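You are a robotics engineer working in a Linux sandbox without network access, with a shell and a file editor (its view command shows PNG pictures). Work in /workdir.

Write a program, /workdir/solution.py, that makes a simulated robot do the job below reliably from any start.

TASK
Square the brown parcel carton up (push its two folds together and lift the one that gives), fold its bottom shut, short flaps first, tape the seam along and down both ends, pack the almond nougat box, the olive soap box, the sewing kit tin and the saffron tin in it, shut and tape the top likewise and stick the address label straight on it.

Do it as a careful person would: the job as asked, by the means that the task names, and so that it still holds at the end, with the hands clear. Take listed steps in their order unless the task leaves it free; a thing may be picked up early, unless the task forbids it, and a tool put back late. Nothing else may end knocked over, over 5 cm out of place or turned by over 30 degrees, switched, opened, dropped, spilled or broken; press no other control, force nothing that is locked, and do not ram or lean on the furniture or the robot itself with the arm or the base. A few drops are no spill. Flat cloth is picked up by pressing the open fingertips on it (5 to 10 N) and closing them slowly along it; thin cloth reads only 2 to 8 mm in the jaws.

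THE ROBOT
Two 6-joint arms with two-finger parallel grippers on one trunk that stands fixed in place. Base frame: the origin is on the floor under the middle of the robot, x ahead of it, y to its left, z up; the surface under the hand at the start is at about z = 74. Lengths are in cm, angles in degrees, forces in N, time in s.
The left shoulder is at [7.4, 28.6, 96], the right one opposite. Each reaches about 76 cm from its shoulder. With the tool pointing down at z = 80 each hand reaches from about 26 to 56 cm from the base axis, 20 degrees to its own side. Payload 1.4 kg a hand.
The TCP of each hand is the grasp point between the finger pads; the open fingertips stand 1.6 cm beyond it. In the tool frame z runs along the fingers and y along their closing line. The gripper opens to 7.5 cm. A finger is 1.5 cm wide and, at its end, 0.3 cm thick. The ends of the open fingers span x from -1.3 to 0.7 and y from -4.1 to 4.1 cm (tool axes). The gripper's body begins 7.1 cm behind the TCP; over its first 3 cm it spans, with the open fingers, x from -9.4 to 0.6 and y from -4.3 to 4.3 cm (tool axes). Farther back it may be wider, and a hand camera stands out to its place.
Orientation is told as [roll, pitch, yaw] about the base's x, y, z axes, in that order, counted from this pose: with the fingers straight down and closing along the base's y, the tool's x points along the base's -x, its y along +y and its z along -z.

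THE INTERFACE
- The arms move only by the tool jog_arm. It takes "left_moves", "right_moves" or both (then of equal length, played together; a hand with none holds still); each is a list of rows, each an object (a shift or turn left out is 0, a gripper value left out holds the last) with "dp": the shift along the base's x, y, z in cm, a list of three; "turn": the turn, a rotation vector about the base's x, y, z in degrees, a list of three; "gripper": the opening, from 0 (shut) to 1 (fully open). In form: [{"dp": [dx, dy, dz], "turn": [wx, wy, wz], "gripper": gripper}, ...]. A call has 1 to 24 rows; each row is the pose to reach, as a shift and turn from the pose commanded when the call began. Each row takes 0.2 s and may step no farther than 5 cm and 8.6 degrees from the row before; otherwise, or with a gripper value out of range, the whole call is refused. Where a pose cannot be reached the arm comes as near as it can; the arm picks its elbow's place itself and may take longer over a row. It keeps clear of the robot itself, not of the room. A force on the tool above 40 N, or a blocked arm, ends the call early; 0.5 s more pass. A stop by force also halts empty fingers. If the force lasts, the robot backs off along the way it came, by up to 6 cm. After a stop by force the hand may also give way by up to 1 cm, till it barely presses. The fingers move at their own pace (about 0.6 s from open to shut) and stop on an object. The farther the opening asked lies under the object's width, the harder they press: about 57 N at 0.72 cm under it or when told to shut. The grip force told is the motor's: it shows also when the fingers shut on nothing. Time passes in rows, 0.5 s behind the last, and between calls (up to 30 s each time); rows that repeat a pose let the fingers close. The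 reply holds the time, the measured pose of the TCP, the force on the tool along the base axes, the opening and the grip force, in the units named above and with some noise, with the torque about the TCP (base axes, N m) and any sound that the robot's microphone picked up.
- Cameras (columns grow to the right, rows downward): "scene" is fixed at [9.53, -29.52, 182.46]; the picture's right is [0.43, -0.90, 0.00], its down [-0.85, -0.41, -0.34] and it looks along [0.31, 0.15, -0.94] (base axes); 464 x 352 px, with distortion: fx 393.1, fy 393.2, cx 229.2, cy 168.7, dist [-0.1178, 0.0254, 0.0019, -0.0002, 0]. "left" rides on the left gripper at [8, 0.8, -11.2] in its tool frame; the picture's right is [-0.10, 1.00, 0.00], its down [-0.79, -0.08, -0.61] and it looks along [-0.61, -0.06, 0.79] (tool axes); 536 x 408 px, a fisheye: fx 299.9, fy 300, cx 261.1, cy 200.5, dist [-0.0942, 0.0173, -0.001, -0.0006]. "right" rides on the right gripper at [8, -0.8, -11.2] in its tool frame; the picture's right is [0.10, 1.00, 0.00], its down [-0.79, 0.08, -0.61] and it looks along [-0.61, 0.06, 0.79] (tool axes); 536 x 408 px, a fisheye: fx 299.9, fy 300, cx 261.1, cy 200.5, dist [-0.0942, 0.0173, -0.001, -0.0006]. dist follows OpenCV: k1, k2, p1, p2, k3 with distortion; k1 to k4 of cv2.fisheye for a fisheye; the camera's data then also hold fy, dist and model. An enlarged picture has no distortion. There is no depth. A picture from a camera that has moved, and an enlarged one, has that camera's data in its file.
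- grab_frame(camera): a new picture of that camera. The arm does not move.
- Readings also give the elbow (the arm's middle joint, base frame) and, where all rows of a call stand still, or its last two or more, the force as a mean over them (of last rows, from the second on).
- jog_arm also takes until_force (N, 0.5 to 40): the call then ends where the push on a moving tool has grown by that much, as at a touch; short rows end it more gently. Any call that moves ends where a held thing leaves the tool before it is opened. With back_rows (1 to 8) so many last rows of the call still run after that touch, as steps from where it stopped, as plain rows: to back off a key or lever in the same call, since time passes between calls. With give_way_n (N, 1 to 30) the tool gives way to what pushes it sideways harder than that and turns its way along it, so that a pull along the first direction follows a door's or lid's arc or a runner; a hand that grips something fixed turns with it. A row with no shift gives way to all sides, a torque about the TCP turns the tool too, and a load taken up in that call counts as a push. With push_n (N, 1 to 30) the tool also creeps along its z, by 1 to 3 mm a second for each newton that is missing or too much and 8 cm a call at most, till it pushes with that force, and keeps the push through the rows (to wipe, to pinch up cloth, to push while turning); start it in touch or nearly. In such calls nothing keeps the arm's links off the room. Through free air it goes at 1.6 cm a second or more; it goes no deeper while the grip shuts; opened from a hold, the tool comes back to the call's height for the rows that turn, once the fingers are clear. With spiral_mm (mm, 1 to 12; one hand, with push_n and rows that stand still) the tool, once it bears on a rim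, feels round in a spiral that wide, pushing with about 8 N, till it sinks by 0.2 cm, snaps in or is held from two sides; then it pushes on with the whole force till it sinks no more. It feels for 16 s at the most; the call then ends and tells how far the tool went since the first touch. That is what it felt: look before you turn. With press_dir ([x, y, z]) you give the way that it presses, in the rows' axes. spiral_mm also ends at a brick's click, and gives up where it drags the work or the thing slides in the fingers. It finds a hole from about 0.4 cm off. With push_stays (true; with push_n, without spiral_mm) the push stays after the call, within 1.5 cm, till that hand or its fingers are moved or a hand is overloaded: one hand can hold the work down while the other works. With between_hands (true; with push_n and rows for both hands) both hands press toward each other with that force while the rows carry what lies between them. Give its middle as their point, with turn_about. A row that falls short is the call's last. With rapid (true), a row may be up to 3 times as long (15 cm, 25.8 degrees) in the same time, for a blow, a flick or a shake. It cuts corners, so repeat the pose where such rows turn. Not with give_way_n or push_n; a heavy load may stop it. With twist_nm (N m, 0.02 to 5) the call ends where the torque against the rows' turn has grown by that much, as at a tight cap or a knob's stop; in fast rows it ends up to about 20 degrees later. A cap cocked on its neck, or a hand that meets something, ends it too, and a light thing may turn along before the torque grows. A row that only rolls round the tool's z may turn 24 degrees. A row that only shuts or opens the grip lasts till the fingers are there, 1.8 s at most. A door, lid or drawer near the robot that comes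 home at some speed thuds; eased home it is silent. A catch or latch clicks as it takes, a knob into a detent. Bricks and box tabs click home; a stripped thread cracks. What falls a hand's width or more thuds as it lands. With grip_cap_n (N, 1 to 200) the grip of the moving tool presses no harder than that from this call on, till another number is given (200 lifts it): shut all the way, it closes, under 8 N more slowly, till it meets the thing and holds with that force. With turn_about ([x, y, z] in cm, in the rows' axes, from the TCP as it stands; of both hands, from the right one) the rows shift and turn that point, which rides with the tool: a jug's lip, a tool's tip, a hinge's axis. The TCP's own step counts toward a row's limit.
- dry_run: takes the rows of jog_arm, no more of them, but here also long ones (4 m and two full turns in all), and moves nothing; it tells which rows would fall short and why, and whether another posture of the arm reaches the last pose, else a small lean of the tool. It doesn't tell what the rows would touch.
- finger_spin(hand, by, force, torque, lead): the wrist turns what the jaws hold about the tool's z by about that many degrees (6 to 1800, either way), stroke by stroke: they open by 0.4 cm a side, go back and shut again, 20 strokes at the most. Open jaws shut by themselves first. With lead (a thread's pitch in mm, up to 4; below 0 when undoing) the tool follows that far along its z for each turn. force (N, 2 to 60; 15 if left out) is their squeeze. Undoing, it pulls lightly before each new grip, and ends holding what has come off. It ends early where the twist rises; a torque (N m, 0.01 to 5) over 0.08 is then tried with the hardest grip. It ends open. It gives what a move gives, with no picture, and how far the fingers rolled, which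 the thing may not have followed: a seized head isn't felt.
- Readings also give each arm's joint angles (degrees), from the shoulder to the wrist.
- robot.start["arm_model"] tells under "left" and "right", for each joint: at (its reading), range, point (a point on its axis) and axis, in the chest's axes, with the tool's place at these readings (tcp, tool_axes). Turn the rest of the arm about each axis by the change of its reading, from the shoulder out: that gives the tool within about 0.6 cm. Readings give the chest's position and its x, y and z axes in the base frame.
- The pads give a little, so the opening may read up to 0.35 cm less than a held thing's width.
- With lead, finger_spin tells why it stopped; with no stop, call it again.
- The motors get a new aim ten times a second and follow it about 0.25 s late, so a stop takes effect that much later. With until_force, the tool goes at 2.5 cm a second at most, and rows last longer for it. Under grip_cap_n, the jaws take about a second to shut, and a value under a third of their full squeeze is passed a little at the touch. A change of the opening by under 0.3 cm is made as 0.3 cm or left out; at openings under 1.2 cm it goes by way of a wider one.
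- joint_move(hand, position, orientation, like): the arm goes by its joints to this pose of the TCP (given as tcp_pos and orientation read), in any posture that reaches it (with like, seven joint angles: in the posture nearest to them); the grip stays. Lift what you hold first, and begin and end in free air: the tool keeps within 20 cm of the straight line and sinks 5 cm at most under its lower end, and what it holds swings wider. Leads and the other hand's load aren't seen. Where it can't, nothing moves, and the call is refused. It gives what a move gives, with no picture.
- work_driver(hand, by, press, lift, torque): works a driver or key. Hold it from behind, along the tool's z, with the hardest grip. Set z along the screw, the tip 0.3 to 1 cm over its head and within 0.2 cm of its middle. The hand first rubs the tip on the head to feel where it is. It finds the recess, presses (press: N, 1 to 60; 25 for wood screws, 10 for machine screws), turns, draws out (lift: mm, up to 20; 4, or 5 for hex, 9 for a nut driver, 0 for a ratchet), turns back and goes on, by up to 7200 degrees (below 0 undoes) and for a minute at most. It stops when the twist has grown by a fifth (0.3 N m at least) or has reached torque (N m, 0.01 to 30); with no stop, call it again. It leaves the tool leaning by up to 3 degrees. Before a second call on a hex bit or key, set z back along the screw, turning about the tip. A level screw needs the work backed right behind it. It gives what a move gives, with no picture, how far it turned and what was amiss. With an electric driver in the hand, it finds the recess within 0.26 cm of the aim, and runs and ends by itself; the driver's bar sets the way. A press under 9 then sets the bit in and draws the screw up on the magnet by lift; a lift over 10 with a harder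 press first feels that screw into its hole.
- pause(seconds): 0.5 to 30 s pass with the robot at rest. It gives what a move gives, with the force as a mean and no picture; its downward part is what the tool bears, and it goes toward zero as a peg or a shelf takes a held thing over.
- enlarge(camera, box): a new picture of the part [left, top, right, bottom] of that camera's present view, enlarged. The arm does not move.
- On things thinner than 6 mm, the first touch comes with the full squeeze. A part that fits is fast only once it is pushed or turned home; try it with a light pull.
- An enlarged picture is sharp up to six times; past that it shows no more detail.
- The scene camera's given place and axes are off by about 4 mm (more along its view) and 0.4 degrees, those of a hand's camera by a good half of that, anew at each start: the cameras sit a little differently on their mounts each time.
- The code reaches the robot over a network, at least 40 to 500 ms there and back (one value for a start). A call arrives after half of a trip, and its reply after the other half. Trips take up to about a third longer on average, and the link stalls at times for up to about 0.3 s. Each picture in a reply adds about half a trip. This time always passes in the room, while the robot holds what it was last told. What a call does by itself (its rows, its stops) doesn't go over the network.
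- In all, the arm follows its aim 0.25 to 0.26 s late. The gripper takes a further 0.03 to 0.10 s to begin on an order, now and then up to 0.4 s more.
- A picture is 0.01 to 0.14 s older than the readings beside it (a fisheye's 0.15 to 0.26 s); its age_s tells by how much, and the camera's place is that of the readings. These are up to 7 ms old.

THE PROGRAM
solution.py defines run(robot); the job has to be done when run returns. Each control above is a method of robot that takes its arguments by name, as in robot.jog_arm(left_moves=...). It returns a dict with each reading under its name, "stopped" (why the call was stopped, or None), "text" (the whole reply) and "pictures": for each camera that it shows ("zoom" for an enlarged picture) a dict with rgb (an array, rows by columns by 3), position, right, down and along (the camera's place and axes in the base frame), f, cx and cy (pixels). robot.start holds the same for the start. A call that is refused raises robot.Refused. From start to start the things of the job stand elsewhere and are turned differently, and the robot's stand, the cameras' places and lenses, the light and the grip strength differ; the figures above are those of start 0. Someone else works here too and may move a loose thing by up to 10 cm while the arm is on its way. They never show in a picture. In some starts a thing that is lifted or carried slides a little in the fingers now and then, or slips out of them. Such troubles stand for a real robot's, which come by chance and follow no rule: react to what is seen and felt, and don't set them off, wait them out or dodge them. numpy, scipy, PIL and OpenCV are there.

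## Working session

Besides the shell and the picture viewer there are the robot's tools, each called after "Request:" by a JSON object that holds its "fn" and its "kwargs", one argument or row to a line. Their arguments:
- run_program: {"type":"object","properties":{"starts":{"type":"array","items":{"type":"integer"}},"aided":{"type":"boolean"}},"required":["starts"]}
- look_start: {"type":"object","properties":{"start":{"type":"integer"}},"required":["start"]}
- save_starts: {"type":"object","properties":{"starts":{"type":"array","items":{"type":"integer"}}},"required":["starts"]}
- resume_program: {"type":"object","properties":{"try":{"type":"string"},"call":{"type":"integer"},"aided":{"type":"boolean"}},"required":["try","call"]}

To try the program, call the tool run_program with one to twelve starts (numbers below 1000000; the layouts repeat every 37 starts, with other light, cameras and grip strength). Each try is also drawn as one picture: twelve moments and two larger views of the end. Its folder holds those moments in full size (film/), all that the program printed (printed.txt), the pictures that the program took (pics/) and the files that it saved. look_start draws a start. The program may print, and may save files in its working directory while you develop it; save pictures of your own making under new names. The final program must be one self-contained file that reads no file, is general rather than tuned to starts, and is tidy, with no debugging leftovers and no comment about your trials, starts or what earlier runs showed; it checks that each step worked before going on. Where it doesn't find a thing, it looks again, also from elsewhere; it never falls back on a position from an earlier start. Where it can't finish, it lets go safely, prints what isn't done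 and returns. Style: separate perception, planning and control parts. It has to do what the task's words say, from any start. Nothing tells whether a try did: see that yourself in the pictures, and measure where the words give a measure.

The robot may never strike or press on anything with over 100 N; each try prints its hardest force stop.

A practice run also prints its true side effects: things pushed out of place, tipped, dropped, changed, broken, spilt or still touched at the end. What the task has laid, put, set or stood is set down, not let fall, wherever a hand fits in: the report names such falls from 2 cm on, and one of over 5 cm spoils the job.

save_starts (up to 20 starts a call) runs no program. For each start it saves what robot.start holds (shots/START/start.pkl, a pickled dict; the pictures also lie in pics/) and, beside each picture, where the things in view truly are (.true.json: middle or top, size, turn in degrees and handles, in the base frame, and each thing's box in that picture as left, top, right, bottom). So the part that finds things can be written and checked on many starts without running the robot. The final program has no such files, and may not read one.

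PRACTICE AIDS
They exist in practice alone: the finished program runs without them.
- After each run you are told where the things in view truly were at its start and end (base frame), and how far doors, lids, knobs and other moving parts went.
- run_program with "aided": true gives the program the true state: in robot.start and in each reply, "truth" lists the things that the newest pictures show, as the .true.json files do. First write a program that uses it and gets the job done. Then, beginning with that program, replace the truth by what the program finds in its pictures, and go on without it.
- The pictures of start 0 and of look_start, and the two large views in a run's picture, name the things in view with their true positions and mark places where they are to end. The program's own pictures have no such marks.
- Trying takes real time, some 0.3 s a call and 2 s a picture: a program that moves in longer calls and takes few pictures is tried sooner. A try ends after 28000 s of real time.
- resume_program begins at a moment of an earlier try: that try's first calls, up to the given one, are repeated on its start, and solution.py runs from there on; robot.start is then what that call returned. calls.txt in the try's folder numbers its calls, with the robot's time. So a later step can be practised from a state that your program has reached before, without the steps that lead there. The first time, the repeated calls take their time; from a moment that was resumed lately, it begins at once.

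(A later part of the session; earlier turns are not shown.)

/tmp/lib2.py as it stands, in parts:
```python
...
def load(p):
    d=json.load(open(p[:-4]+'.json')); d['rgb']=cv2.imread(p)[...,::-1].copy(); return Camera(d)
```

```bash
cd /workdir; cat src/skills.py src/tape.py
```

```text
def together(commands):
    return {hand: [command[hand] for command in commands] for hand in commands[0]}


def carry(arms, start, end, legs):
    room = arms.room
    cartons = glide(room.carton, start, end, legs, 10 if start[3] < 45 else 5)
    hand, (before, *way, after), spare = plan_carry(room, cartons)
    arms.travel({hand: before, other(hand): rest_pose(other(hand))}, grip={hand: 6.0})
    arms.move({hand: [way[0]]}, step=1.5)
    lifted = [arms.bearing(hand, shifted(T, 0.8 * EZ), [(1.2 * EZ, carton.T[:3, 3])]) for T, carton in zip(way, cartons)]
    risen = 0
    if start[3] < 45:
        risen = 3
        arms.grip(hand, 0, 4, hold=6)
        arms.move({hand: lifted[1:risen + 1]}, step=1.2, turn=4.0)
    arms.grip(hand, 0, 35, hold=5)
    if arms.opening(hand) < .15: raise Failure('missed')
    arms.move({hand: lifted[risen:]}, step=2.0, turn=4.0)
    arms.move({hand: [shifted(way[-1], -0.3 * EZ)]}, step=0.6)
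    room.carton = cartons[-1]
    arms.grip(hand, 3.5)
    arms.move({hand: [after]}); crep(arms, 'stands')


def lay_down(arms, start, end):
    room = arms.room
    spot = vec(-5.5, 0, 0.5)
    first, last = room.carton, room.carton.moved(carton_pose(*end, 0) @ pose(R=rot(EY, 180)))
    turned = lambda hand, R, yaw: rot(EZ, 0.5 * (yaw - start[2])) @ R
    p0, p1 = apply(first.T, spot), apply(last.T, spot)
    top = TABLE + 21.0
    path = [(p0, start[2]), (np.r_[0.7 * p0[:2] + 0.3 * p1[:2], top], start[2]), (np.r_[p1[:2], top], end[2]), (p1 + 3 * EZ, end[2]), (p1, end[2])]
    def command(hand, R, middle, yaw, force, out=0.0):
        inward = MIRROR[hand] * heading(yaw + 90)
        point = middle - inward * (LONG / 2 + 0.1 + out)
        return pressing(hand, touching(point, turned(hand, R, yaw), inward), force * inward + 0.6 * (force > 0) * EZ, point)
    axes = {}
    for hand in HANDS:
        A, B = room.around(first), room.around(last)
        def stroke(R):
            return [(command(hand, R, *path[0], 0, 3), A), (command(hand, R, *path[0], 0), A), (command(hand, R, *path[-1], 0), B),
                    (command(hand, R, *path[2], 0), B), (command(hand, R, *path[-1], 0, 3), B)]
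        axes[hand], spare = best_of(Body(hand, tips=False), tool_options(start[2] / 2, 10, MIRROR[hand] * 55), stroke, 1.2)
        print(hand, spare, axes[hand][:, 2])
    both = lambda *a: {hand: command(hand, axes[hand], *a) for hand in HANDS}
    arms.travel(both(*path[0], 0, 3), grip=dict.fromkeys(HANDS, 0))
    arms.move(together([both(*path[0], 0), both(*path[0], 15)]), step=1.2, turn=3, grip_cap_n=200); boxrep(arms, 'pinched')
    arms.move(together([both(*p, 15) for p in path[1:3]]), step=1.2, hold=3); boxrep(arms, 'hang')
    arms.move(together([both(*p, 15) for p in path[3:]]), step=1.0); boxrep(arms, 'laid')
    arms.move(together([both(*path[-1], 0), both(*path[-1], 0, 3)]), step=1.2, turn=3); boxrep(arms, 'free')
    room.carton = Carton(carton_pose(*end, 0), 0, 90)


SHORT_FLAPS, LONG_FLAPS = dict(left="left", right="right"), dict(left="near", right="far")


class Folding:
    """Bends two opposite flaps in, one with each hand."""

    def __init__(self, arms, sides, last):
        self.arms, self.sides, self.last, self.carton = arms, sides, last, arms.room.carton
        self.styles, spare = plan_creasing(arms.room, sides, last); print('styles', self.styles, round(spare, 1))
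        self.rests = dict.fromkeys(HANDS, -5)

    def bending(self, hand, angle, more=0.0):
        side = self.sides[hand]
        return creasing(self.carton, hand, side, self.styles[hand], angle, crease_force(side, angle, self.rests[hand]) + more)

    def backed(self, hand, angle):
        backer = other(hand)
        push = crease_force(self.sides[hand], angle, self.rests[hand]) * cosd(angle)
        stands = self.rests[backer] + 1.5 * push if angle > -20 else -45
        return {hand: self.bending(hand, angle), backer: creasing(
            self.carton, backer, self.sides[backer], self.styles[backer], stands, push / cosd(stands), angle > -40)}

    def approach(self, hands=HANDS):
        self.arms.travel({hand: self.bending(hand, -40) for hand in hands}, grip=dict.fromkeys(hands, 0))

    def bend(self, angles, hands=HANDS, step=1.2):
        self.arms.move({hand: [self.bending(hand, angle) for angle in angles] for hand in hands}, step=step, turn=4.0)
        self.carton.upper.update({self.sides[hand]: angles[-1] for hand in hands}); crep(self.arms, f'bent {angles[-1]}')

    def break_creases(self):
        """Each crease is first broken alone, while the other hand backs the carton up."""
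        for hand in HANDS[::-1]:
            self.arms.move(together([self.backed(hand, angle) for angle in BREAKING]), step=1.2, turn=4.0); crep(self.arms, 'broken')
            self.rests[hand] = 30
            self.arms.move(together([self.backed(hand, angle) for angle in (45, 30, 20)]), step=1.5, turn=4.0, hold=0)

    def let_go(self, hands=HANDS, first=None, rest=None):
        rest = rest or 0.6 * self.last
        self.rests.update(dict.fromkeys(hands, rest))
        ways = {hand: [self.bending(hand, angle) for angle in np.arange(first or self.last - 10, rest - 26, -10)] for hand in hands}
        self.arms.move({hand: way + [shifted(way[-1], 3 * EZ)] for hand, way in ways.items()}, step=2.5)
        self.carton.upper.update({self.sides[hand]: rest for hand in hands}); crep(self.arms, 'let go')


BREAKING = (-18, -5, 4, 12, 20, 30, 40, 50, 60)


def fold_flaps(arms, sides, last, seconds):
    folding = Folding(arms, sides, last)
    folding.approach()
    folding.break_creases()
    folding.bend(range(20, last + 1, 10))
    arms.wait(seconds)
    folding.let_go()


def twist_in(arms, side):
    """Pinch a long flap and turn it in till its crease has given."""
    carton = arms.room.carton
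    grip, spare = plan_twisting(arms.room, side, arms.body("left").at(arms.at("left"))); print(side, grip, spare)
    arms.travel({"right": twisting(carton, side, grip, 0, off=6)}, grip={"right": 4.0})
    arms.move({"right": [twisting(carton, side, grip, 0)]}, step=1.5)
    arms.grip("right", 0, 200, hold=4); crep(arms, f'pinched {arms.opening("right")}')
    arms.move({"right": [twisting(carton, side, grip, angle, 55) for angle in range(10, 61, 10)]}, step=1.2, turn=4.0, hold=8); crep(arms, 'twisted')
    arms.move({"right": [twisting(carton, side, grip, 40)]}, step=1.2, turn=4.0)
    arms.grip("right", 2.5)
    arms.move({"right": [twisting(carton, side, grip, 40, off=6)]})
    carton.upper[side] = 37


def fold_top(arms, resume=False):
    short = Folding(arms, SHORT_FLAPS, 140)
    carton = short.carton
    if not resume:
        short.approach()
        short.break_creases()
        short.bend(range(20, 111, 10))
        short.bend((120, 130, 140), ["right"])
        arms.wait(10)
        short.let_go(["right"], rest=95)
    style, spare = plan_holding(arms.room); print('hold', style, spare)
    arms.move({"left": [holding(carton, style, 7)]}, step=1.2, turn=4.0); crep(arms, 'holds')
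    twist_in(arms, "far")
    twist_in(arms, "near")
    free = shifted(holding(carton, style), 2 * EZ)
    arms.move({"left": [free, shifted(free, 8 * EZ + 4 * carton.outward("left"))]}, step=2); crep(arms, 'out')
    long = Folding(arms, LONG_FLAPS, 100)
    long.rests.update(left=30, right=30)
    arms.travel({hand: long.bending(hand, 5) for hand in HANDS}, grip=dict.fromkeys(HANDS, 0))
    long.bend(range(20, 101, 10))
    arms.wait(8)
    long.let_go(rest=53)


# --------------------------------------------------------------------------------------
# Taping. The gun's frame has x from the handle to the roller and z along the roller
# --------------------------------------------------------------------------------------

ROLLER, ROLLER_RADIUS, ROLL, GUN_WEIGHT = vec(14.1, -5.1, 0), 1.25, vec(3.7, 0.9, 0), 4.0
GUN_BODY = np.array([(x, -1.7, 0, 1.6) for x in (-14, -11, -8, -5)] + [(9.5, -4, 0, 2.9)]
                    + [(3.7 + 3.4 * cosd(a), 0.9 + 3.4 * sind(a), z, 2.0) for a in range(0, 360, 45) for z in (-0.9, 0.9)])
TOP, END = WALL / 2 + CARD, (LONG + CARD) / 2
UPRIGHT_GRIP = pose((-11.0, -1.7, -1.0), rot(EY, -10))


def seam_station(carton, along, drop=0.0, face=0.0, tilt=0.0, off=0.0):
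    """Gun pose with the roller on the seam's line, and the way in which it presses there.

    The tape runs along the carton's -y; face is -90 on the first wall, 0 on top, 90 on the last wall."""
    ahead = -carton.T[:3, 1]
    normal = cosd(face) * EZ + sind(face) * ahead
    centre = apply(carton.T, (0, -along, TOP - drop)) + (ROLLER_RADIUS + off) * normal
    x, y = -cosd(tilt) * EZ - sind(tilt) * ahead, -cosd(tilt) * ahead + sind(tilt) * EZ
    return pose(centre, np.column_stack([x, y, np.cross(x, y)])) @ pose(-ROLLER), -normal


def rolling(carton, grip, along, drop, face, tilt, force, off=0.0):
    """Command for the left hand, which holds the gun with this grip, to press the roller on the seam's line."""
    gun, push = seam_station(carton, along, drop, face, tilt, off)
    return exerting("left", gun @ grip, [(GUN_WEIGHT * EZ, apply(gun, (2, 0, 0))), (force * push, apply(gun, ROLLER))])


# Stations are (along, drop, face, tilt, force, distance off the surface)
BEFORE_FIRST, BEFORE_LAST = (-END, 5.5, -90, -44, 0, 3), (END, 4.5, 90, 47, 0, 3)
UP_FIRST_WALL = [(-END, 5.5, -90, -44, 5), (-END, 0.5, -90, -44, 5)]
ONTO_TOP = [(-END, -1, -90, -42, 4), (-END, -2.5, -90, -38, 1), (-11.3, 0, 0, -34, 0, 1), (-11.3, 0, 0, -32, 6)]
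FIRST_HALF = [(-3, 0, 0, -22, 6)]
SECOND_HALF = [(4, 0, 0, -2, 6), (END, 0, 0, 20, 6), (END + 3.5, 0, 0, 26, 5)]
DOWN_LAST_WALL = [(END, 4.5, 90, 47, 5), (END, 0.8, 90, 47, 5), (END, 5.5, 90, 47, 5)]
CUT = [(END, 5, 90, 26, 4), (END, 4, 90, 28, 0, 2.5), (END, -9, 90, 15, 0, 2.5)]
FIRST_LEG = [BEFORE_FIRST, UP_FIRST_WALL[0], ONTO_TOP[0], ONTO_TOP[-1], *FIRST_HALF]
LAST_LEG = [*FIRST_HALF, *SECOND_HALF, BEFORE_LAST, *DOWN_LAST_WALL[1:], CUT[-1]]


def seam_hold(carton, along, style, force=0.0, off=0.0):
    """Command for the open right hand to press both long flaps down."""
    turn, lean = style
    R = rot(carton.T[:3, 0], lean) @ down(carton.yaw + 90 + turn)
    point = apply(carton.T, (0, -along, TOP + off))
    return pressing("right", touching(point, R, -EZ), -force * EZ, point)


def edge_hold(carton, along, R, force=0.0, off=0.0):
    """Command for the shut right hand to hold the carton down beside the tape."""
    point = apply(carton.T, (SHORT / 2 - 2, -along, TOP + off))
    return pressing("right", touching(point, R, -EZ), -force * EZ, point)


def plan_taping(room, carton, grip):
    """How the right hand holds the shut carton for the two legs of the tape, and the room that is left."""
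    gun = Body("left", 2.2, placed(inv(grip), GUN_BODY), tips=False)
    blocks, free = room.blocks(("carton",)) + carton.blocks(), Obstacles(room.blocks(("carton",)))
    legs = [[rolling(carton, grip, *station) for station in leg] for leg in (FIRST_LEG, LAST_LEG)]
    stands = [[seam_station(carton, *station[:4], *station[5:])[0] @ grip for station in leg] for leg in (FIRST_LEG, LAST_LEG)]
    spare = margin(gun, [(T, free) for leg in legs + stands for T in leg])
    around = [Obstacles(room.blocks(("carton",)), np.vstack([gun.at(T) for T in a + b])) for a, b in zip(legs, stands)]
    options = [(abs(along - 3) / 8 + abs(lean - 30) / 80 + abs(turn) / 400, (along, (turn, lean)))
               for along in (1, 3, 5, 7) for lean in (0, 15, 30, 45) for turn in (0, 180)]
    seam, first = best_of(Body("right", 7.5), options, lambda c: [
        (seam_hold(carton, *c, force, off), around[0]) for force, off in ((0, 8), (0, 0), (12, 0))])
    options = [(cost + abs(along) / 12, (along, R)) for along in (0, -4, 4, 7) for cost, R in tool_options(20, 20, 35)]
    edge, last = best_of(Body("right"), options, lambda c: [
        (edge_hold(carton, *c, force, off), around[1]) for force, off in ((0, 3), (0, 0), (12, 0))])
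    return seam, edge, (spare, first, last)


def take_gun(arms):
    """Take the gun lightly by the end of its handle, let it swing down as the hand tips up, and clamp it."""
    room = arms.room
    yaw, start = yaw_of(room.gun[:3, 0]), apply(room.gun, (-9.7, -1.7, 0))
    arms.travel({"left": pose(start + 8 * EZ, down(yaw)), "right": rest_pose("right")}, grip={"left": 6})
    arms.move({"left": [pose(start, down(yaw))]}, step=2, hold=2)
    arms.grip("left", 0, 15, hold=5)
    room.things.pop("gun")
    way = [pressing("left", pose((start[0] + share * (54 - start[0]), start[1], z), down(yaw, lean)), force * EZ)
           for share, z, lean, force in ((0, 82, 0, 2), (0.1, 91, 10, 2), (0.3, 99, 30, 3), (0.5, 106, 55, 4), (0.8, 111, 90, 4), (1, 116, 118, 4))]
    arms.move({"left": way[:3]}, step=1.5, turn=4)
    arms.move({"left": way[3:]}, step=1.5, turn=4, hold=3); griprep(arms, 'hangs')
    arms.grip("left", 0, 200, hold=3)
    arms.held["left"], arms.weight["left"] = placed(inv(UPRIGHT_GRIP), GUN_BODY), (GUN_WEIGHT, apply(inv(UPRIGHT_GRIP), (2, 0, 0)))
    return inv(sight_gun(arms, arms.at("left") @ inv(UPRIGHT_GRIP))) @ arms.at("left")


def return_gun(arms, home, grip):
    """Let the gun swing part of the way back in the fingers, stand its nose on the table and lay it down."""
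    yaw, nose = yaw_of(home[:3, 0]), apply(home, (15.3, 0, -2.9))
    handle = apply(home, (grip[0, 3] - 0.5, -1.7, 0))

    def hanging(x, z, lean):
        return pressing("left", pose((x, handle[1], z), down(yaw, lean)), GUN_WEIGHT * EZ)

    def lowering(tilt, lean, force, up=0.0):
        at = apply(turn_about(nose, home[:3, 1], tilt), handle) + up * EZ
        return pressing("left", pose(at, down(yaw, lean)), force * EZ)

    arms.travel({"left": pose((52, handle[1], 114), down(yaw, 105))}); griprep(arms)
    arms.held["left"] = arms.weight["left"] = None
    arms.grip("left", 0, 15, hold=3)
    arms.move({"left": [hanging(48, 108, 60), hanging(45, 106, 28)]}, step=1.5, turn=4, hold=2); griprep(arms, 'back')
    arms.grip("left", 0, 200, hold=3)
    arms.move({"left": [lowering(66, 70, 6, 5), lowering(66, 70, 1)]}, step=1.5, turn=4, hold=2); griprep(arms, 'nose'); print(apply(true_gun(arms, False), (15.3, 0, -2.9)), nose)
    arms.move({"left": [lowering(55, 60, -1), lowering(45, 40, -1)]}, step=1.5, turn=4, grip={"left": 0}, grip_cap_n=18); griprep(arms, '45')
    arms.move({"left": [lowering(tilt, lean, 0) for tilt, lean in ((35, 22), (25, 8), (12, 0), (0, 0))]}, step=1.5, turn=4, hold=2); griprep(arms, '0')
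    arms.grip("left", 6)
    arms.move({"left": [shifted(arms.aim["left"], 9 * EZ)]})
    arms.room.things["gun"] = gun_blocks(home)


def gun_blocks(gun):
    return [block(gun @ pose(middle), size) for middle, size in
            (((-9, -1.7, 0), (13, 3, 3)), (ROLL, (11, 11, 5.8)), ((12, -3.5, 0), (7, 6, 5.8)))]


class Taping:
    """Runs the gun in the left hand along the seam while the right hand holds the carton."""

    def __init__(self, arms, grip):
        self.arms, self.grip, self.aside = arms, grip, 0.0
        self.carton = arms.room.carton

    def roll(self, stations, **options):
        """Go through these stations. Tells whether tape was heard coming off the roll."""
        self.arms.heard = []
        way = [shifted(rolling(self.carton, self.grip, *station), self.aside * self.carton.T[:3, 0]) for station in stations]
        self.arms.move({"left": way}, **{"step": 1.0, "turn": 4.0, "hold": 0, **options})
        heard = list(self.arms.heard); rollrep(self.arms, ' '.join(f'{v:.0f}' for v in stations[-1][:5]))
        return "rip" in heard

    def astray(self):
        """How far the roller is beside the seam, by the arm's readings."""
        return apply(inv(self.carton.T) @ self.arms.at("left") @ inv(self.grip), ROLLER)[0]

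    def sight(self):
        self.grip = inv(sight_gun(self.arms, self.arms.at("left") @ inv(self.grip))) @ self.arms.at("left")

    def line_up(self, station):
        self.roll([station], step=1.5)
        self.sight()
        for attempt in range(3):
            self.roll([station], hold=1)
            if abs(self.astray()) < 0.3:
                break
            self.aside -= self.astray()

    def run(self):
        arms, carton = self.arms, self.carton
        seam, edge, spare = plan_taping(arms.room, carton.shut(), self.grip); print('taping', seam, edge[0], edge[1][:, 2], np.round(spare, 1))
        arms.travel({"right": seam_hold(carton, *seam, 0, 8.5)}, grip={"right": 7.5})
        arms.move({"right": [seam_hold(carton, *seam, force, off) for force, off in ((0, 5), (8, 3.5), (12, 0))]}, step=1.2)
        arms.room.carton = carton.shut()
        arms.travel({"left": seam_station(carton, *BEFORE_FIRST[:4], 5)[0] @ self.grip})
        self.line_up(BEFORE_FIRST)
        self.roll(UP_FIRST_WALL)
        self.roll(ONTO_TOP)
        self.roll(FIRST_HALF)
        arms.move({"right": [seam_hold(carton, *seam, 0, 0), seam_hold(carton, *seam, 0, 3)]}, step=2, hold=0)
        arms.move({"right": [edge_hold(carton, *edge, force, off) for force, off in ((0, 3), (0, 0), (12, 0))]}, step=2, grip={"right": 0})
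        self.sight()
        self.aside -= self.astray()
        self.roll(SECOND_HALF[:1]); self.roll(SECOND_HALF[1:2]); self.roll(SECOND_HALF[2:])
        self.line_up(BEFORE_LAST)
        self.roll(DOWN_LAST_WALL)
        self.roll(CUT, step=2)
        self.roll([(-8, 0, 0, -8, 0, 7)], step=3)
        arms.move({"right": [edge_hold(carton, *edge, 0, 4)]})
        arms.travel({"right": rest_pose("right")})
```

```bash
cd /workdir; cat src/pack.py src/label.py; cat res.py; cat /tmp/lay.py /tmp/pl2.py
```

```text
# --------------------------------------------------------------------------------------
# Packing. A good's frame lies in its middle, y along its length
# --------------------------------------------------------------------------------------

NOUGAT, SOAP, SEWING, SAFFRON = "almond nougat box", "olive soap box", "sewing kit tin", "saffron tin"
GOODS = {NOUGAT: (5.0, 12.5, 2.6), SOAP: (5.4, 8.5, 3.4), SEWING: (5.6, 9.2, 2.4), SAFFRON: (4.6, 6.6, 2.4)}
# Where the hand lets go in the carton (across, along, above the floor, lean), and how far off its middle it may hold the good
SLOTS = {NOUGAT: (-4.0, 1.7, 0, 16), SOAP: (3.8, 1.7, 0, 16), SEWING: (-3.8, 1.9, 2.6, 15), SAFFRON: (3.7, 1.7, 3.4, 15)}
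HOLDS = {NOUGAT: (0, -1, -2, -3), SOAP: (0, 1, -1, -2), SEWING: (0, -1, -2), SAFFRON: (0, -1)}


def good_grip(good, size, along, lean, turn=0.0, tilt=0.0):
    """TCP pose at a good, off its middle by along; the hand may be turned against it and tilted sideways."""
    frame = good @ pose((0, 0, 2.0 - size[2] / 2), rot(EZ, 180 * (abs(turn) > 90))) @ pose((0, along, 0))
    return frame @ pose(R=rot(EZ, wrap(turn, 180)) @ rot(EY, tilt) @ down(90, lean))


def inside(carton, across, along, height, lean):
    """TCP pose in the open carton, tilted away from the wall beside it."""
    return carton.T @ pose((across, along, height + 3.35 - WALL / 2), rot(EY, -14 * np.sign(across)) @ down(90, lean))


def stowing(carton, across, along, height, lean):
    """TCP poses above, on the way to and at a slot. The hand enters amid the flaps."""
    amid = 0.17 * lean - 0.9
    return [inside(carton, *station) for station in (
        (0.4 * across, 2, 20.5, 28), (0.4 * across, amid, 12, lean), (0.7 * across, amid, 6 + height / 2, lean),
        (across, along, 3.5 + height * 0.7, lean), (across, along, height, lean))]


def plan_fetching(room, name):
    """Poses above and at a good with a grip that suits its slot, and the room that they leave."""
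    size, good, table = GOODS[name], room.goods[name], Obstacles(room.blocks((name, "table")))
    options = [(rank / 8 + abs(more) / 40 + abs(tilt) / 25 + abs(wrap(turn, 180)) / 40, (along, SLOTS[name][3] + more, turn, tilt))
               for rank, along in enumerate(HOLDS[name]) for more in (0, 10, -10, -18, 20, 30)
               for turn in (0, 180, 25, -25, 155, -155) for tilt in (0, -12, 12)]

    def fetching(choice):
        return [shifted(good_grip(good, size, *choice), up * EZ) for up in (6.5, 0)]

    choice, spare = best_of(Body("right", 7.5), options, lambda choice: [(T, table) for T in fetching(choice)], 1.0)
    return fetching(choice), spare, choice


def pack(arms, name):
    room, size = arms.room, GOODS[name]
    fetch, spare, info = plan_fetching(room, name); print(name, round(spare, 1), np.round(info, 1))
    stow = stowing(room.carton, *SLOTS[name])
    arms.travel({"right": fetch[0], "left": rest_pose("left")}, grip={"right": min(size[0] + 2, 7.5)})
    arms.move({"right": [fetch[1]]}, step=1.5, hold=2)
    width = arms.grip("right", 0, 14, hold=5)
    room.things.pop(name)
    arms.held["right"] = placed(inv(fetch[1]) @ room.goods[name], np.array([(0, y, 0, size[0] / 2) for y in (1 - size[1] / 2, 0, size[1] / 2 - 1)]))
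    arms.move({"right": [fetch[0]]}, step=1.5)
    arms.travel({"right": stow[0]})
    arms.move({"right": stow[1:]}, step=1.5, hold=2); arms.show(f'in {width}', ['right'])
    arms.grip("right", width + 1.1)
    arms.held["right"] = None
    arms.move({"right": stow[-2::-1]}, step=2)


# --------------------------------------------------------------------------------------
# The label. Its frame lies in its middle, x along its length away from the end that overhangs
# --------------------------------------------------------------------------------------

LABEL = vec(11.4, 7.6)


def label_grip(label, turn, flip, pitch, twist=0.0):
    """TCP pose with the jaws above and below the label's free end, from its right side by turn."""
    R = rot(EY, pitch) @ rot(EX, -twist) @ tool_axes(heading(turn), flip * EZ)
    return label @ tip_at((1.5 - LABEL[0] / 2, -1.5 * sind(turn), 0), R)


def label_place(carton, side, way):
    """Where the label is to lie: on a long flap, along the seam one way or the other."""
    return carton.T @ pose((side * (SHORT - LABEL[1] - 1.6) / 2, 0, TOP + CARD), rot(EZ, 90 * way))


def laying(place, turn, flip, pitch, twist, height):
    """TCP pose with the label's far end at its place and the pinched end this high."""
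    length = LABEL[0] - 1.5
    ahead = length - math.sqrt(length ** 2 - min(height, 7) ** 2)
    return label_grip(place @ pose((ahead, 0, height)), turn, flip, pitch, twist)


def smoothing(hand, place, x, y, R, force=0.0, off=0.0):
    return pushing(hand, apply(place, (x, y, off)), R, -EZ, force)


def plan_labelling(room, label):
    """A grip that takes the label off the feeder and a way to lay it with that grip, and the room that is left."""
    body, around = Body("left", 4.5), Obstacles(room.blocks(("feeder",)) + feeder_blocks(label))
    plans = []
    for turn, flip in itertools.product((0, 20, 35, 50, 65), (1, -1)):
        tilts = [(pitch / 45 + abs(twist) / 30, (pitch, twist)) for pitch in (0, 10, 20, 30, 40) for twist in (0, 10, 20)]
        tilt, first = best_of(body, tilts, lambda tilt: [
            (shifted(label_grip(label, turn, flip, *tilt), 0.5 * EZ - back * label[:3, 0]), around) for back in (2, 4)], 1.0)
        if tilt is not None:
            plans.append((min(first, 1.0) - tilt[0] / 45 - tilt[1] / 30 - turn / 200, (turn, flip), tilt))
    for _, grip, tilt in sorted(plans, reverse=True):
        options = [(abs(pitch - 30) / 60 + abs(twist) / 20 + side / 10, (side, pitch, twist))
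                   for side in (-1, 1) for pitch in (20, 30, 40, 50) for twist in (0, 10)]
        lay, last = best_of(Body("left", 1.0, tips=False), options, lambda lay: [
            (laying(label_place(room.carton, lay[0], -1), *grip, *lay[1:], height), around) for height in (9, 1.2)], 0.8)
        if last > 0.2:
            return grip, tilt, lay
    raise Failure("no way to lay the label")


def feeder_blocks(label):
    return [block(label @ pose((2.7, 0, -3.85)), (11.8, 12, 7.5))]


def end_hold(hand, R, middle, yaw, force, out=0.0):
    """Command that sets the shut fingertips on an end wall. The hand turns half as far as the carton."""
    inward = MIRROR[hand] * heading(yaw + 90)
    point = middle - inward * (LONG / 2 + 0.1 + out)
    return pressing(hand, touching(point, rot(EZ, yaw / 2) @ R, inward), force * inward + 0.04 * force * EZ, point)


def plan_end_holds(room, stations):
    """Hand orientations for holding the carton by its end walls at these (middle, yaw, carton) stations."""
    around = [room.around(carton) for _, _, carton in stations]
    axes = {}
    for hand in HANDS:
        axes[hand], spare = best_of(Body(hand, tips=False), tool_options(0, 10, MIRROR[hand] * 55), lambda R: [
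            (end_hold(hand, R, middle, yaw, 0, out), each) for (middle, yaw, _), each in zip(stations, around) for out in (0, 3)], 1.2)
        print(hand, spare, axes[hand][:, 2])
    return lambda *station: {hand: end_hold(hand, axes[hand], *station) for hand in HANDS}


def turn_parcel(arms, start, end):
    cartons = glide(arms.room.carton, start, end, CARD, 5)
    stations = [(apply(carton.T, (0, 0, 1.5)), carton.yaw, carton) for carton in cartons]
    holding, way = plan_end_holds(arms.room, stations[::2]), [station[:2] for station in stations]
    arms.travel(holding(*way[0], 0, 3), grip=dict.fromkeys(HANDS, 0))
    arms.move(together([holding(*way[0], 0)] + [holding(*station, 9) for station in way]), step=1.2, turn=3, grip_cap_n=200)
    arms.move(together([holding(*way[-1], 0), holding(*way[-1], 0, 3)]), step=1.2, turn=3)
    arms.room.carton = cartons[-1]


def lrep(a, tag):
    a.look('scene'); t = a.truth().get('address label'); C = inv(a.room.carton.T)
    print(f'[{a.n}]', tag, t and (np.round(apply(C, t['centre']) - TOP * EZ, 1), round(wrap(t['yaw'] - a.room.carton.yaw, 180), 1), t['tilt'], t['foot_top_z']),
          'tips', *[np.round(apply(C, a.fingertip(h)) - TOP * EZ, 1) for h in HANDS], a.opening('left'), *[np.round(a.force(h)) for h in HANDS], *a.heard); a.heard = []


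def stick_label(arms, label):
    room = arms.room
    grip, tilt, (side, *lay) = plan_labelling(room, label); print(grip, tilt, side, lay)
    room.things["feeder"] = feeder_blocks(label)
    pinch = shifted(label_grip(label, *grip, *tilt), 0.9 * EZ)
    arms.travel({"left": shifted(pinch, -4 * label[:3, 0]), "right": rest_pose("right")}, grip={"left": 4.5})
    arms.move({"left": [pinch]}, step=1, hold=2); arms.look('left')
    arms.grip("left", 0, 200, hold=4); lrep(arms, 'shut'); arms.look('left')
    arms.move({"left": [shifted(pinch, up * EZ - back * label[:3, 0]) for up, back in ((1.5, 1), (5, 1), (11, 0))]}, step=0.8); lrep(arms, 'off')
    place = label_place(room.carton, side, -1)
    R = down(20, 15, 25)
    arms.travel({"left": laying(place, *grip, *lay, 10), "right": smoothing("right", place, 9, 0, R, 0, 6)}, grip={"right": 0}); lrep(arms, 'hover'); arms.zoom_at(place[:3, 3], 16)
    for h in (7, 5.5, 4, 2.5, 1.2):
        arms.move({"left": [laying(place, *grip, *lay, h)]}, step=0.7); lrep(arms, h)
    arms.zoom_at(place[:3, 3], 16)
    arms.move({"right": [smoothing("right", place, 3.5, 0, R, *press) for press in ((0, 3), (0, 0), (6, 0))]}, step=1.5); lrep(arms, 'held')
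    arms.grip("left", 0.9); lrep(arms, 'open')
    T = arms.aim["left"]
    arms.move({"left": [shifted(T, -4 * place[:3, 0]), shifted(T, -7 * place[:3, 0] + 5 * EZ)]}, step=0.7); lrep(arms, 'out'); arms.zoom_at(place[:3, 3], 16)
    arms.travel({"left": rest_pose("left")})
    way = [smoothing("right", place, 3.5, 0, R, 0, 2)]
    for x, y in ((0, 0), (-4, 0)):
        way += [smoothing("right", place, x, y, R, *press) for press in ((0, 2), (0, 0), (6, 0), (6, 0), (0, 2))]
    arms.move({"right": way}, step=1.5); lrep(arms, 'done')
import sys,glob,pickle
# res.py run call [roomrun] -> prints code that restores the commanded poses and the room
run=sorted(glob.glob(f'/workdir/runs/{sys.argv[1]}*'))[-1]; n=int(sys.argv[2])
L=[e for e in pickle.load(open(run+'/log.pkl','rb')) if e[0]<=n]
print(f"N0={n}\nAIM0=",{h:T.round(6).tolist() for h,T in L[-1][1].items()} if L else None)
s=run.split('_')[-1]; rs=sorted(glob.glob(f'/workdir/runs/*_{s}/room.pkl'))
if rs: print('ROOM=pickle.loads(',pickle.dumps(pickle.load(open(rs[-1],'rb'))),')')
exec(open('/tmp/pl2.py').read())
def truth(s):
    T={}
    for f in sorted(glob.glob(f'/workdir/shots/{s}/pics/*.true.json')):
        d=json.load(open(f)); d=d if isinstance(d,list) else d.get('things',d)
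        T.update({t['name'].replace('brown parcel carton ',''):t for t in d})
    return T
def scene_of(s):
    return Camera(pickle.load(open(f'/workdir/shots/{s}/start.pkl','rb'))['pictures']['scene'])
import pickle,json,glob,sys
for f in ('geom','camera','see','plan','control','dev','cheat','strokes','sq','skills','tape','pack','label'): exec(open(f'/workdir/src/{f}.py').read())
def room_of(s):
    r=Room(); r.__dict__.update(pickle.load(open(sorted(glob.glob(f'/workdir/runs/*_start{s}/room.pkl'))[-1],'rb'))); r.things['trunk']=Room().things['trunk']; return r
```

```bash
cd /workdir; ls runs/103_start7 runs/121_start7 | head -40; tail -25 solution.py | cut -c1-220 | grep -v ROOM; cat /tmp/t11.py | head -30; for r in 098_start7 103_start7 107_start7 108_start7; do echo == $r; head -c 1500 runs/$r/printed.txt; done
```

```text
runs/103_start7:
calls.txt
film
film.png
g.pkl
log.pkl
pics
printed.txt
solution.py

runs/121_start7:
calls.txt
film
film.png
log.pkl
pics
printed.txt
solution.py
    arms.grip("left", 0, 200, hold=4); lrep(arms, 'shut'); arms.look('left')
    arms.move({"left": [shifted(pinch, up * EZ - back * label[:3, 0]) for up, back in ((1.5, 1), (5, 1), (11, 0))]}, step=0.8); lrep(arms, 'off')
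    place = label_place(room.carton, side, -1)
    R = down(20, 15, 25)
    arms.travel({"left": laying(place, *grip, *lay, 10), "right": smoothing("right", place, 9, 0, R, 0, 6)}, grip={"right": 0}); lrep(arms, 'hover'); arms.zoom_at(place[:3, 3], 16)
    for h in (7, 5.5, 4, 2.5, 1.2):
        arms.move({"left": [laying(place, *grip, *lay, h)]}, step=0.7); lrep(arms, h)
    arms.zoom_at(place[:3, 3], 16)
    arms.move({"right": [smoothing("right", place, 3.5, 0, R, *press) for press in ((0, 3), (0, 0), (6, 0))]}, step=1.5); lrep(arms, 'held')
    arms.grip("left", 0.9); lrep(arms, 'open')
    T = arms.aim["left"]
    arms.move({"left": [shifted(T, -4 * place[:3, 0]), shifted(T, -7 * place[:3, 0] + 5 * EZ)]}, step=0.7); lrep(arms, 'out'); arms.zoom_at(place[:3, 3], 16)
    arms.travel({"left": rest_pose("left")})
    way = [smoothing("right", place, 3.5, 0, R, 0, 2)]
    for x, y in ((0, 0), (-4, 0)):
        way += [smoothing("right", place, x, y, R, *press) for press in ((0, 2), (0, 0), (6, 0), (6, 0), (0, 2))]
    arms.move({"right": way}, step=1.5); lrep(arms, 'done')
N0=348
AIM0= {'left': [[-0.866025, 0.0, 0.5, 24.0], [0.0, 1.0, -0.0, 29.0], [-0.5, -0.0, -0.866025, 108.0], [0.0, 0.0, 0.0, 1.0]], 'right': [[-0.496732, 0.819152, 0.286788, 18.0], [0.709406, 0.573576, -0.409576, -50.0], [-0.5, 
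def run(robot):
    a=Arms(robot,Room()); load_room(a)
    for k in GOODS: a.room.things.pop(k)
    a.room.carton=c=Carton(carton_pose(42.1,.9,-7.1,90,CARD),90,90)
    stick_label(a,pose((50.5,42.5,81.5))); park(a); a.zoom_at(a.room.carton.T[:3,3],20)
exec(open('/tmp/lay.py').read())
for s in range(37):
    T=truth(s); cam=scene_of(s); b=find_bounds(cam)
    d=json.load(open(glob.glob(f'/workdir/shots/{s}/pics/*scene.true.json')[0])); d=d if isinstance(d,list) else d.get('things',d)
    off=[]
    for t in d:
        if (t['name'] in GOODS or t['name']=='address label') and (t.get('box') or t.get('box_px')):
            P=pose(t['centre'],rot(EZ,t['yaw'])); c=apply(P,np.array(list(itertools.product((-.5,.5),repeat=3)))*t['size']); uv=cam.project(c)
            bx=np.array(t.get('box') or t.get('box_px')); 
            if abs((bx[2]-bx[0])-np.ptp(uv[:,0]))<2.5 and abs((bx[3]-bx[1])-np.ptp(uv[:,1]))<2.5:
                m=(uv.min(0)+uv.max(0))/2; off.append((cam.on_plane((bx[:2]+bx[2:])/2,t['centre'][2])-cam.on_plane(m,t['centre'][2]))[:2])
    g=T.get('red tape gun'); c=T.get('inside'); lf=T.get('carton leaflet')
    G=np.array([T[k]['centre'][:2] for k in GOODS if k in T])
    print(f'{s:2d}',np.round(cam.T[:3,3]).astype(int),np.round(b).astype(int),lf and np.round(lf['centre'][:2]).astype(int),'gun',g and np.round(g['centre'][:2]).astype(int),'flat',c and (np.round(c['top'][:2]).astype(int),c['yaw']+90),'good',len(G),len(G) and np.round(G[G[:,1].argmax()]).astype(int),'off',len(off) and np.round(np.mean(off,0),1))
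== 098_start7
bounds [26.5 53.6 72.1 18.2] flat [46. -4.] 0.0 gun [49.4 26.5]
places [41. 11. 74.] [41. 10. 74.]
14 0.01; 18 -0.96; [8] popped 27.0 [37.3, -0.7, 82.9] -92.0
[10] 100 95.4 [36.9, -1.3, 83.2] -90.0
[13] over 135.0 [37.3, 5.0, 82.8] -91.0
[16] rests 93.5 [37.1, 5.1, 82.8] -92.0
spot 40.0 0.0
carry right ((-40, -3, -1), 12, 0) 1.9864650227085439
  route lacks right 1.2 4
  route lacks right 1.2 4
[28] stands  bb 1@[9.1 0.5] rb -0@[  0.3 -11.4] fb 0@[-8.2  1. ] lb -0@[ 0.7 12.9] rw 89 lw 89 | tips [-21.9  24.1  14.2] [ 8.7 -1.6  9.9] F [0. 1. 1.] [-7. -7. -5.]
standing [40.6, 0.7, 92.1] -106.0 [('left ', [44.0, 12.3], 0), ('front', [32.3, 3.1], 0), ('back ', [48.9, -1.9], 1), ('right', [37.3, -11.1], 0)] 89.4
== 103_start7
carry right ((-40, -3, -1), 0, 0) 2.088242279232594
[38] stands  bb 1@[ 9.1 -0.4] rb -0@[  0.1 -12.2] fb 0@[-8.3  0.4] lb -0@[ 0.6 12.2] rw 88 lw 88 | tips [-31.7   7.8  14.2] [ 8.6 -1.8 11.4] F [-0.  1.  0.] [-1. -2. -2.]
true box 42.3 0.8 -47.0
styles {'left': (60, 40, 45, 35), 'right': (0, 0, 45, 35)} -1.4
[44] broken  lb 5@[-0.2 12.6] rb 58@[  0.3 -11.8] lw 88 rw 88 bb 1@[8.7 0.3] fb 0@[-8.6  0.5] | tips [ 0.1 12.   4.2] [ 0.1 -6.9  3.2] F [0. 4. 0.] [ 0. -6.  2.]
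[47] broken  rb 39@[  0.2 -12.5] lb 64@[ 0.1 11.9] rw 88 lw 88 fb 0@[-8.5 -0.2] bb 1@[ 8.8 -0.5] | tips [0.4 5.5 3.8] [ -0.1 -10.4   2.8] F [2. 4. 4.] [-0. -0.  2.]
[51] last  rb 165@[  0.3 -12.1] lb 150@[ 0.  12.2] rw 89 lw 89 fb -4@[-8.4  0. ] bb 1@[8.9 0. ] | tips [-0.   8.7 -3.9] [-0.1 -9.7 -5.6] F [ 1. -2.  5.] [1. 2. 1.]
[54] let go  lb 98@[-0.2 11.9] rb 101@[  0.1 -12.5] bb 1@[ 8.6 -0.4] fb -2@[-8.7 -0.1] lw 88 rw 88 | tips [0.7 6.  7.4] [-0.  -5.7  6.8] F [-2. -2. -1.] [-0. -1. -1.]
true box 42.1 0.6 -47.2
styles {'right': (-60, -25, 22, 35), 'left': (-60, -12, 45, 35)} 1.6
[58] broken  fb 7@[-8.6  0.4] bb 68@[8.7 0.3] rb 101@[ -0.1 -11.9] lb 91@[ 0.2 12.5] rw 90 lw 90 | tips [-8.5  0.8  4.5] [ 3.  -0.2  3.2] F [-3. -0.  0.] [6. 6. 6.]
[61] broken  bb 52@[9.  0.4] fb 62@[-8.4  0.2] lb 91@[ 0.4 12.5] rb 101@[  0.1 -11.9] lw 91 rw 91 | tips [-2.9 -0.1  4. ] [5.6 0.2 3.4] F [-4.  1.  5.] [2. 1. 2.]
[64] last  fb 90@[-8.3 -0. ] bb 90@[9.  0.3] lb 93@[ 0.6 12.3] rb 101@[  0.1 -12.1] rw 92 lw 92 | tips [-1.9 -== 107_start7
[150]  grip [-11.   -1.7  -1.3] rv [ -0.6 -11.4  -5.7] o 2.19 52.4
[153] back grip [-10.8  -1.6  -1. ] rv [ 1.3 41.2 -3.5] o 2.2 17.1
[156] nose grip [-11.5  -1.7  -0.8] rv [ 1.2 41.8 -3.2] o 2.19 52.3
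[63.67 27.49 73.99] [64.7 26.5 74. ]
[158] 45 grip [-11.3  -2.   -0.3] rv [-0.3 86.8  0.3] o 2.2 16.9
[160] 0 grip [-10.8  -1.9   0.5] rv [ -7.1 179.7   0. ] o 2.2 16.4
left 1.3524788643035706 [ 0.02 -0.91 -0.42]
right 1.458917835115253 [ 0.49  0.66 -0.56]
[168] pinched L [51.8, 7.6, 87.6] R [33.2, -8.1, 87.6] sq 90.8 tilt 90 | tips [48.4 11.4 87.6] [29.1 -3.7 88.2] F [10.  9. -1.] [-12. -11.   0.]
[170] hang L [53.5, 10.0, 88.2] R [43.0, -12.0, 89.1] sq 90.8 tilt 160 | tips [52.  10.5 94.3] [ 40.6 -10.9  94.8] F [ 8. 12. -2.] [ -8. -12.  -0.]
[172] laid L [51.8, 11.1, 82.9] R [42.0, -11.3, 82.8] sq 90.8 tilt 180 | tips [52.1 10.6 88.7] [ 41.2 -11.1  88.8] F [ 4. 14.  2.] [ -4. -13.   2.]
[174] free L [51.7, 11.1, 82.9] R [42.0, -11.3, 82.8] sq 90.8 tilt 180 | tips [53.3 13.7 87.9] [ 39.7 -13.9  88.1] F [-2. -2.  0.] [ 4.  1. -2.]
[176]  L [51.7, 11.1, 82.9] R None sq 90.8 tilt 180 | tips [ 24.8  28.8 106.3] [ 18.7 -50.8 104.6] F [1. 0. 2.] [ 1.  1. -2.]
== 108_start7
carry right ((-20, 0, -1), 12, 0) 2.499809399954108
[187] stands  ft 1@[ 8.8 -0.1] rt -0@[  0.2 -12.1] lt 1@[ 0.2 12.2] bt 1@[-8.5  0.3] rw 91 lw 91 | tips [-31.9   7.4  21.8] [ 8.7  0.9 11.1] F [ 1. -0.  1.] [-2. -4. -1.]
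true box 42.3 1.0 -45.6
almond nougat box 0.4 [  2.   16.    0.  -12.    0.4]
[191] at | r [ 60.5 -41.9  76.6] e[ 0.1 -0.2  0.7] r[-0. -0. -0.] F[ 1. -1.  2.] o6.99
[196] in 5.22 [40.9   5.24 77.3 ] | r [41.2  5.4 78.1] e[0.3 0.2 1.6] r[ 0. -0. -0.] F[0. 1. 4.] o4.86
true box 42.2 1.0 -45.8
[201]  [('nougat', [-4.0, 0.1, -3.4], 0)]
olive soap box -0.5 [ 0.   8.   0.   0.  -0.5]
[204] at | r [ 39.2 -31.2  76.1] e[0.2 0.  0.1] r[-0. -0. -0.] F[0. 1. 1.] o7.37
[208] in 5.42 [41.16 -5.39 77.3 ] | r [39.6 -6.7 80.2] e[-1.6 -1.3  3.8] r[-4.  2.  1.] F[-1.  4. 18.] o5.42
true box 42.2 1.0 -45.5
[213]  [('nougat', [-4.0, 0.1, -3.4], 0), ('soap', [4.4, -7.7, -3.0], 0)]
sewing kit tin 0.5 [-3.  16.   0.   0.   0.5]
[215] at | r [ 48.4 -31.5  76.5] e[ 0.  -0.   0.5] r[-0. -0. -0.] F[-1.  0.  2.] o7.5
[219] in 5.6 [46.62 -0.07 77.3 ] | r [46.6  0.  77.6] e[0.  0.1 1.1] r[-0. -0. -0.] F[-0.  2.  5.] o5.6
true box 42.2 1.0 -45.5
[224]  [('nougat', [-4.0, 0.1, -3.4], 0), ('soap', [4.4, -7.7, -3.0], 0), ('kit', [4.1, 5.6, -3.5], 0)]
saffron tin 0.9 [ 2.1 24.   0.   0.   0.9]
[226] at | r [ 38.6 -47.1  76.2] e[ 0.2 -0.1  0.2] r[-0. -0. -0.] F[0. 1. 0.] o6.71
[230] in 4.6 [42.22  6.12 79.9 ] | r [42.4  6.4 79.9] e[0.2 0.2 0.8] r[ 0. -0.  0.] F[-1. -1.  1.] o4.58
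true box 42.
```

Request:
{"fn": "save_starts", "kwargs": {
  "starts": [37,38,39,40,41,42,43,44,45,46,47,48,49,50,51,52,53,54,55,56]
}}

```text
shots/37: start.pkl, pics/000_scene.true.json, pics/000_right.true.json, pics/000_left.true.json
shots/38: start.pkl, pics/000_scene.true.json, pics/000_right.true.json, pics/000_left.true.json
shots/39: start.pkl, pics/000_scene.true.json, pics/000_right.true.json, pics/000_left.true.json
shots/40: start.pkl, pics/000_scene.true.json, pics/000_right.true.json, pics/000_left.true.json
shots/41: start.pkl, pics/000_scene.true.json, pics/000_right.true.json, pics/000_left.true.json
shots/42: start.pkl, pics/000_scene.true.json, pics/000_right.true.json, pics/000_left.true.json
shots/43: start.pkl, pics/000_scene.true.json, pics/000_right.true.json, pics/000_left.true.json
shots/44: start.pkl, pics/000_scene.true.json, pics/000_right.true.json, pics/000_left.true.json
shots/45: start.pkl, pics/000_scene.true.json, pics/000_right.true.json, pics/000_left.true.json
shots/46: start.pkl, pics/000_scene.true.json, pics/000_right.true.json, pics/000_left.true.json
shots/47: start.pkl, pics/000_scene.true.json, pics/000_right.true.json, pics/000_left.true.json
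shots/48: start.pkl, pics/000_scene.true.json, pics/000_right.true.json, pics/000_left.true.json
shots/49: start.pkl, pics/000_scene.true.json, pics/000_right.true.json, pics/000_left.true.json
shots/50: start.pkl, pics/000_scene.true.json, pics/000_right.true.json, pics/000_left.true.json
shots/51: start.pkl, pics/000_scene.true.json, pics/000_right.true.json, pics/000_left.true.json
shots/52: start.pkl, pics/000_scene.true.json, pics/000_right.true.json, pics/000_left.true.json
shots/53: start.pkl, pics/000_scene.true.json, pics/000_right.true.json, pics/000_left.true.json
shots/54: start.pkl, pics/000_scene.true.json, pics/000_right.true.json, pics/000_left.true.json
shots/55: start.pkl, pics/000_scene.true.json, pics/000_right.true.json, pics/000_left.true.json
shots/56: start.pkl, pics/000_scene.true.json, pics/000_right.true.json, pics/000_left.true.json
```

```bash
cd /workdir; tail -12 runs/103_start7/solution.py | cut -c1-200 | grep -v ROOM; python3 - <<'E'
import json,glob
d=json.load(open(glob.glob('/workdir/shots/7/pics/*scene.true.json')[0])); d=d if isinstance(d,list) else d.get('things',d)
for t in d: print(str(t)[:230])
E
```

```text
    arms.move({"left": way[3:]}, step=1.5, turn=4, hold=3); griprep(arms)
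    arms.grip("left", 0, 200, hold=3)
N0=30
AIM0= {'left': [[-0.866025, 0.0, 0.5, 24.0], [-0.0, 1.0, -0.0, 29.0], [-0.5, -0.0, -0.866025, 108.0], [0.0, 0.0, 0.0, 1.0]], 'right': [[-0.496732, 0.819152, 0.286788, 18.0], [0.709406, 0.573576, -0.40
def run(robot):
    a=Arms(robot,Room()); load_room(a)
    a.room.carton=Carton(carton_pose(40.6,0.7,-16))
    carry(a,(40.6,0.7,-16,90),(42,1,-45,90),FLAP); park(a); true_box(a)
    fold_flaps(a,dict(left='left',right='right'),140,8); true_box(a)
    fold_flaps(a,dict(left='near',right='far'),100,8); true_box(a)
    take_gun(a); g=griprep(a,'clamped'); pickle.dump(g,open('g.pkl','wb'))
{'name': 'brown parcel carton', 'centre': [46.0, 4.5, 74.2], 'size': [24.0, 10.1, 0.4], 'yaw': -90.0, 'tilt': 0, 'foot_top_z': [74.0, 74.3]}
{'name': 'almond nougat box', 'centre': [60.4, -43.7, 75.3], 'size': [5.0, 12.5, 2.6], 'yaw': -1.0, 'tilt': 0, 'foot_top_z': [74.0, 76.6], 'box': [332, 180, 379, 219]}
{'name': 'brown parcel carton inside', 'top': [41.5, 4.5, 82.8], 'size': [22.8, 15.8], 'yaw': -90.0}
{'name': 'olive soap box', 'centre': [39.0, -31.2, 75.7], 'size': [5.4, 8.5, 3.4], 'yaw': -88.0, 'tilt': 0, 'foot_top_z': [74.0, 77.4], 'box': [266, 218, 298, 255]}
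{'name': 'sewing kit tin', 'centre': [51.2, -30.5, 75.2], 'size': [5.6, 9.2, 2.4], 'yaw': -71.0, 'tilt': 0, 'foot_top_z': [74.0, 76.4], 'box': [289, 183, 314, 218]}
{'name': 'saffron tin', 'centre': [36.4, -46.7, 75.2], 'size': [4.6, 6.6, 2.4], 'yaw': -98.0, 'tilt': 0, 'foot_top_z': [74.0, 76.4], 'box': [309, 261, 336, 289]}
{'name': 'address label', 'centre': [50.5, 42.5, 81.5], 'size': [7.6, 11.4, 0.0], 'yaw': -90.0, 'tilt': 0, 'foot_top_z': [81.4, 81.6], 'box': [79, 47, 122, 86]}
{'name': 'drawer front panel', 'centre': [38.3, -70.0, 77.6], 'size': [19.0, 2.4, 7.2], 'yaw': -90.0, 'tilt': 0, 'foot_top_z': [74.0, 81.2]}
{'name': 'softener insert', 'centre': [42.5, -53.6, 75.9], 'size': [4.3, 9.0, 3.8], 'yaw': -87.0, 'tilt': 0, 'foot_top_z': [74.0, 77.8], 'box': [339, 252, 372, 289]}
{'name': 'label feeder', 'centre': [53.1, 42.5, 77.7], 'size': [12.0, 11.8, 7.5], 'yaw': -90.0, 'tilt': 0, 'foot_top_z': [74.0, 81.5], 'box': [81, 37, 138, 92]}
{'name': 'liquid detergent gate', 'centre': [55.0, -54.0, 76.8], 'size': [6.9, 1.6, 5.6], 'yaw': -85.0, 'tilt': 0, 'foot_top_z': [74.0, 79.6], 'box': [364, 225, 392, 243]}
{'name': 'red tape gun', 'centre': [49.4, 26.5, 76.9], 'size': [30.7, 12.5, 5.8], 'yaw': 0.0, 'tilt': 0, 'foot_top_z': [74.0, 79.8], 'handles': [[40.0, 24.8, 76.9]], 'box': [112, 68, 187, 146]}
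{'name': 'soap drawer body', 'centre': [54.6, -70.0, 76.4], 'size': [17.0, 20.7, 4.8], 'yaw': -90.0, 'tilt': 0, 'foot_top_z': [74.0, 78.8], 'box': [381, 218, 468, 301]}
{'name': 'bleach insert', 'centre': [41.5, -85.9, 75.9], 'size': [4.3, 6.6, 3.8], 'yaw': -94.0, 'tilt': 0, 'foot_top_z': [74.0, 77.8], 'box': [441, 324, 466, 354]}
{'name': 'brown parcel carton left bottom flap', 'centre': [37.0, 8.0, 74.9], 'handles': [[33.5, 5.3, 75.0]], 'moves': 'turns', 'axis': [0.0, -1.0, 0.03], 'pivot': [41.3, 8.0, 74.9], 'now': 0.0, 'shut_open': [90.0, 0.0], 'box': [1
{'name': 'brown parcel carton left wall', 'centre': [46.0, 8.0, 74.9], 'moves': 'turns', 'axis': [-1.0, 0.0, 0.0], 'pivot': [46.0, -0.5, 75.0], 'now': 2.0, 'shut_open': [90.0, 0.0], 'box': [153, 117, 216, 171]}
```

Request:
{"fn": "save_starts", "kwargs": {
  "starts": [57,58,59,60,61,62,63,64,65,66,67,68,69,70,71,72,73]
}}

```text
shots/57: start.pkl, pics/000_scene.true.json, pics/000_right.true.json, pics/000_left.true.json
shots/58: start.pkl, pics/000_scene.true.json, pics/000_right.true.json, pics/000_left.true.json
shots/59: start.pkl, pics/000_scene.true.json, pics/000_right.true.json, pics/000_left.true.json
shots/60: start.pkl, pics/000_scene.true.json, pics/000_right.true.json, pics/000_left.true.json
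shots/61: start.pkl, pics/000_scene.true.json, pics/000_right.true.json, pics/000_left.true.json
shots/62: start.pkl, pics/000_scene.true.json, pics/000_right.true.json, pics/000_left.true.json
shots/63: start.pkl, pics/000_scene.true.json, pics/000_right.true.json, pics/000_left.true.json
shots/64: start.pkl, pics/000_scene.true.json, pics/000_right.true.json, pics/000_left.true.json
shots/65: start.pkl, pics/000_scene.true.json, pics/000_right.true.json, pics/000_left.true.json
shots/66: start.pkl, pics/000_scene.true.json, pics/000_right.true.json, pics/000_left.true.json
shots/67: start.pkl, pics/000_scene.true.json, pics/000_right.true.json, pics/000_left.true.json
shots/68: start.pkl, pics/000_scene.true.json, pics/000_right.true.json, pics/000_left.true.json
shots/69: start.pkl, pics/000_scene.true.json, pics/000_right.true.json, pics/000_left.true.json
shots/70: start.pkl, pics/000_scene.true.json, pics/000_right.true.json, pics/000_left.true.json
shots/71: start.pkl, pics/000_scene.true.json, pics/000_right.true.json, pics/000_left.true.json
shots/72: start.pkl, pics/000_scene.true.json, pics/000_right.true.json, pics/000_left.true.json
shots/73: start.pkl, pics/000_scene.true.json, pics/000_right.true.json, pics/000_left.true.json
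```

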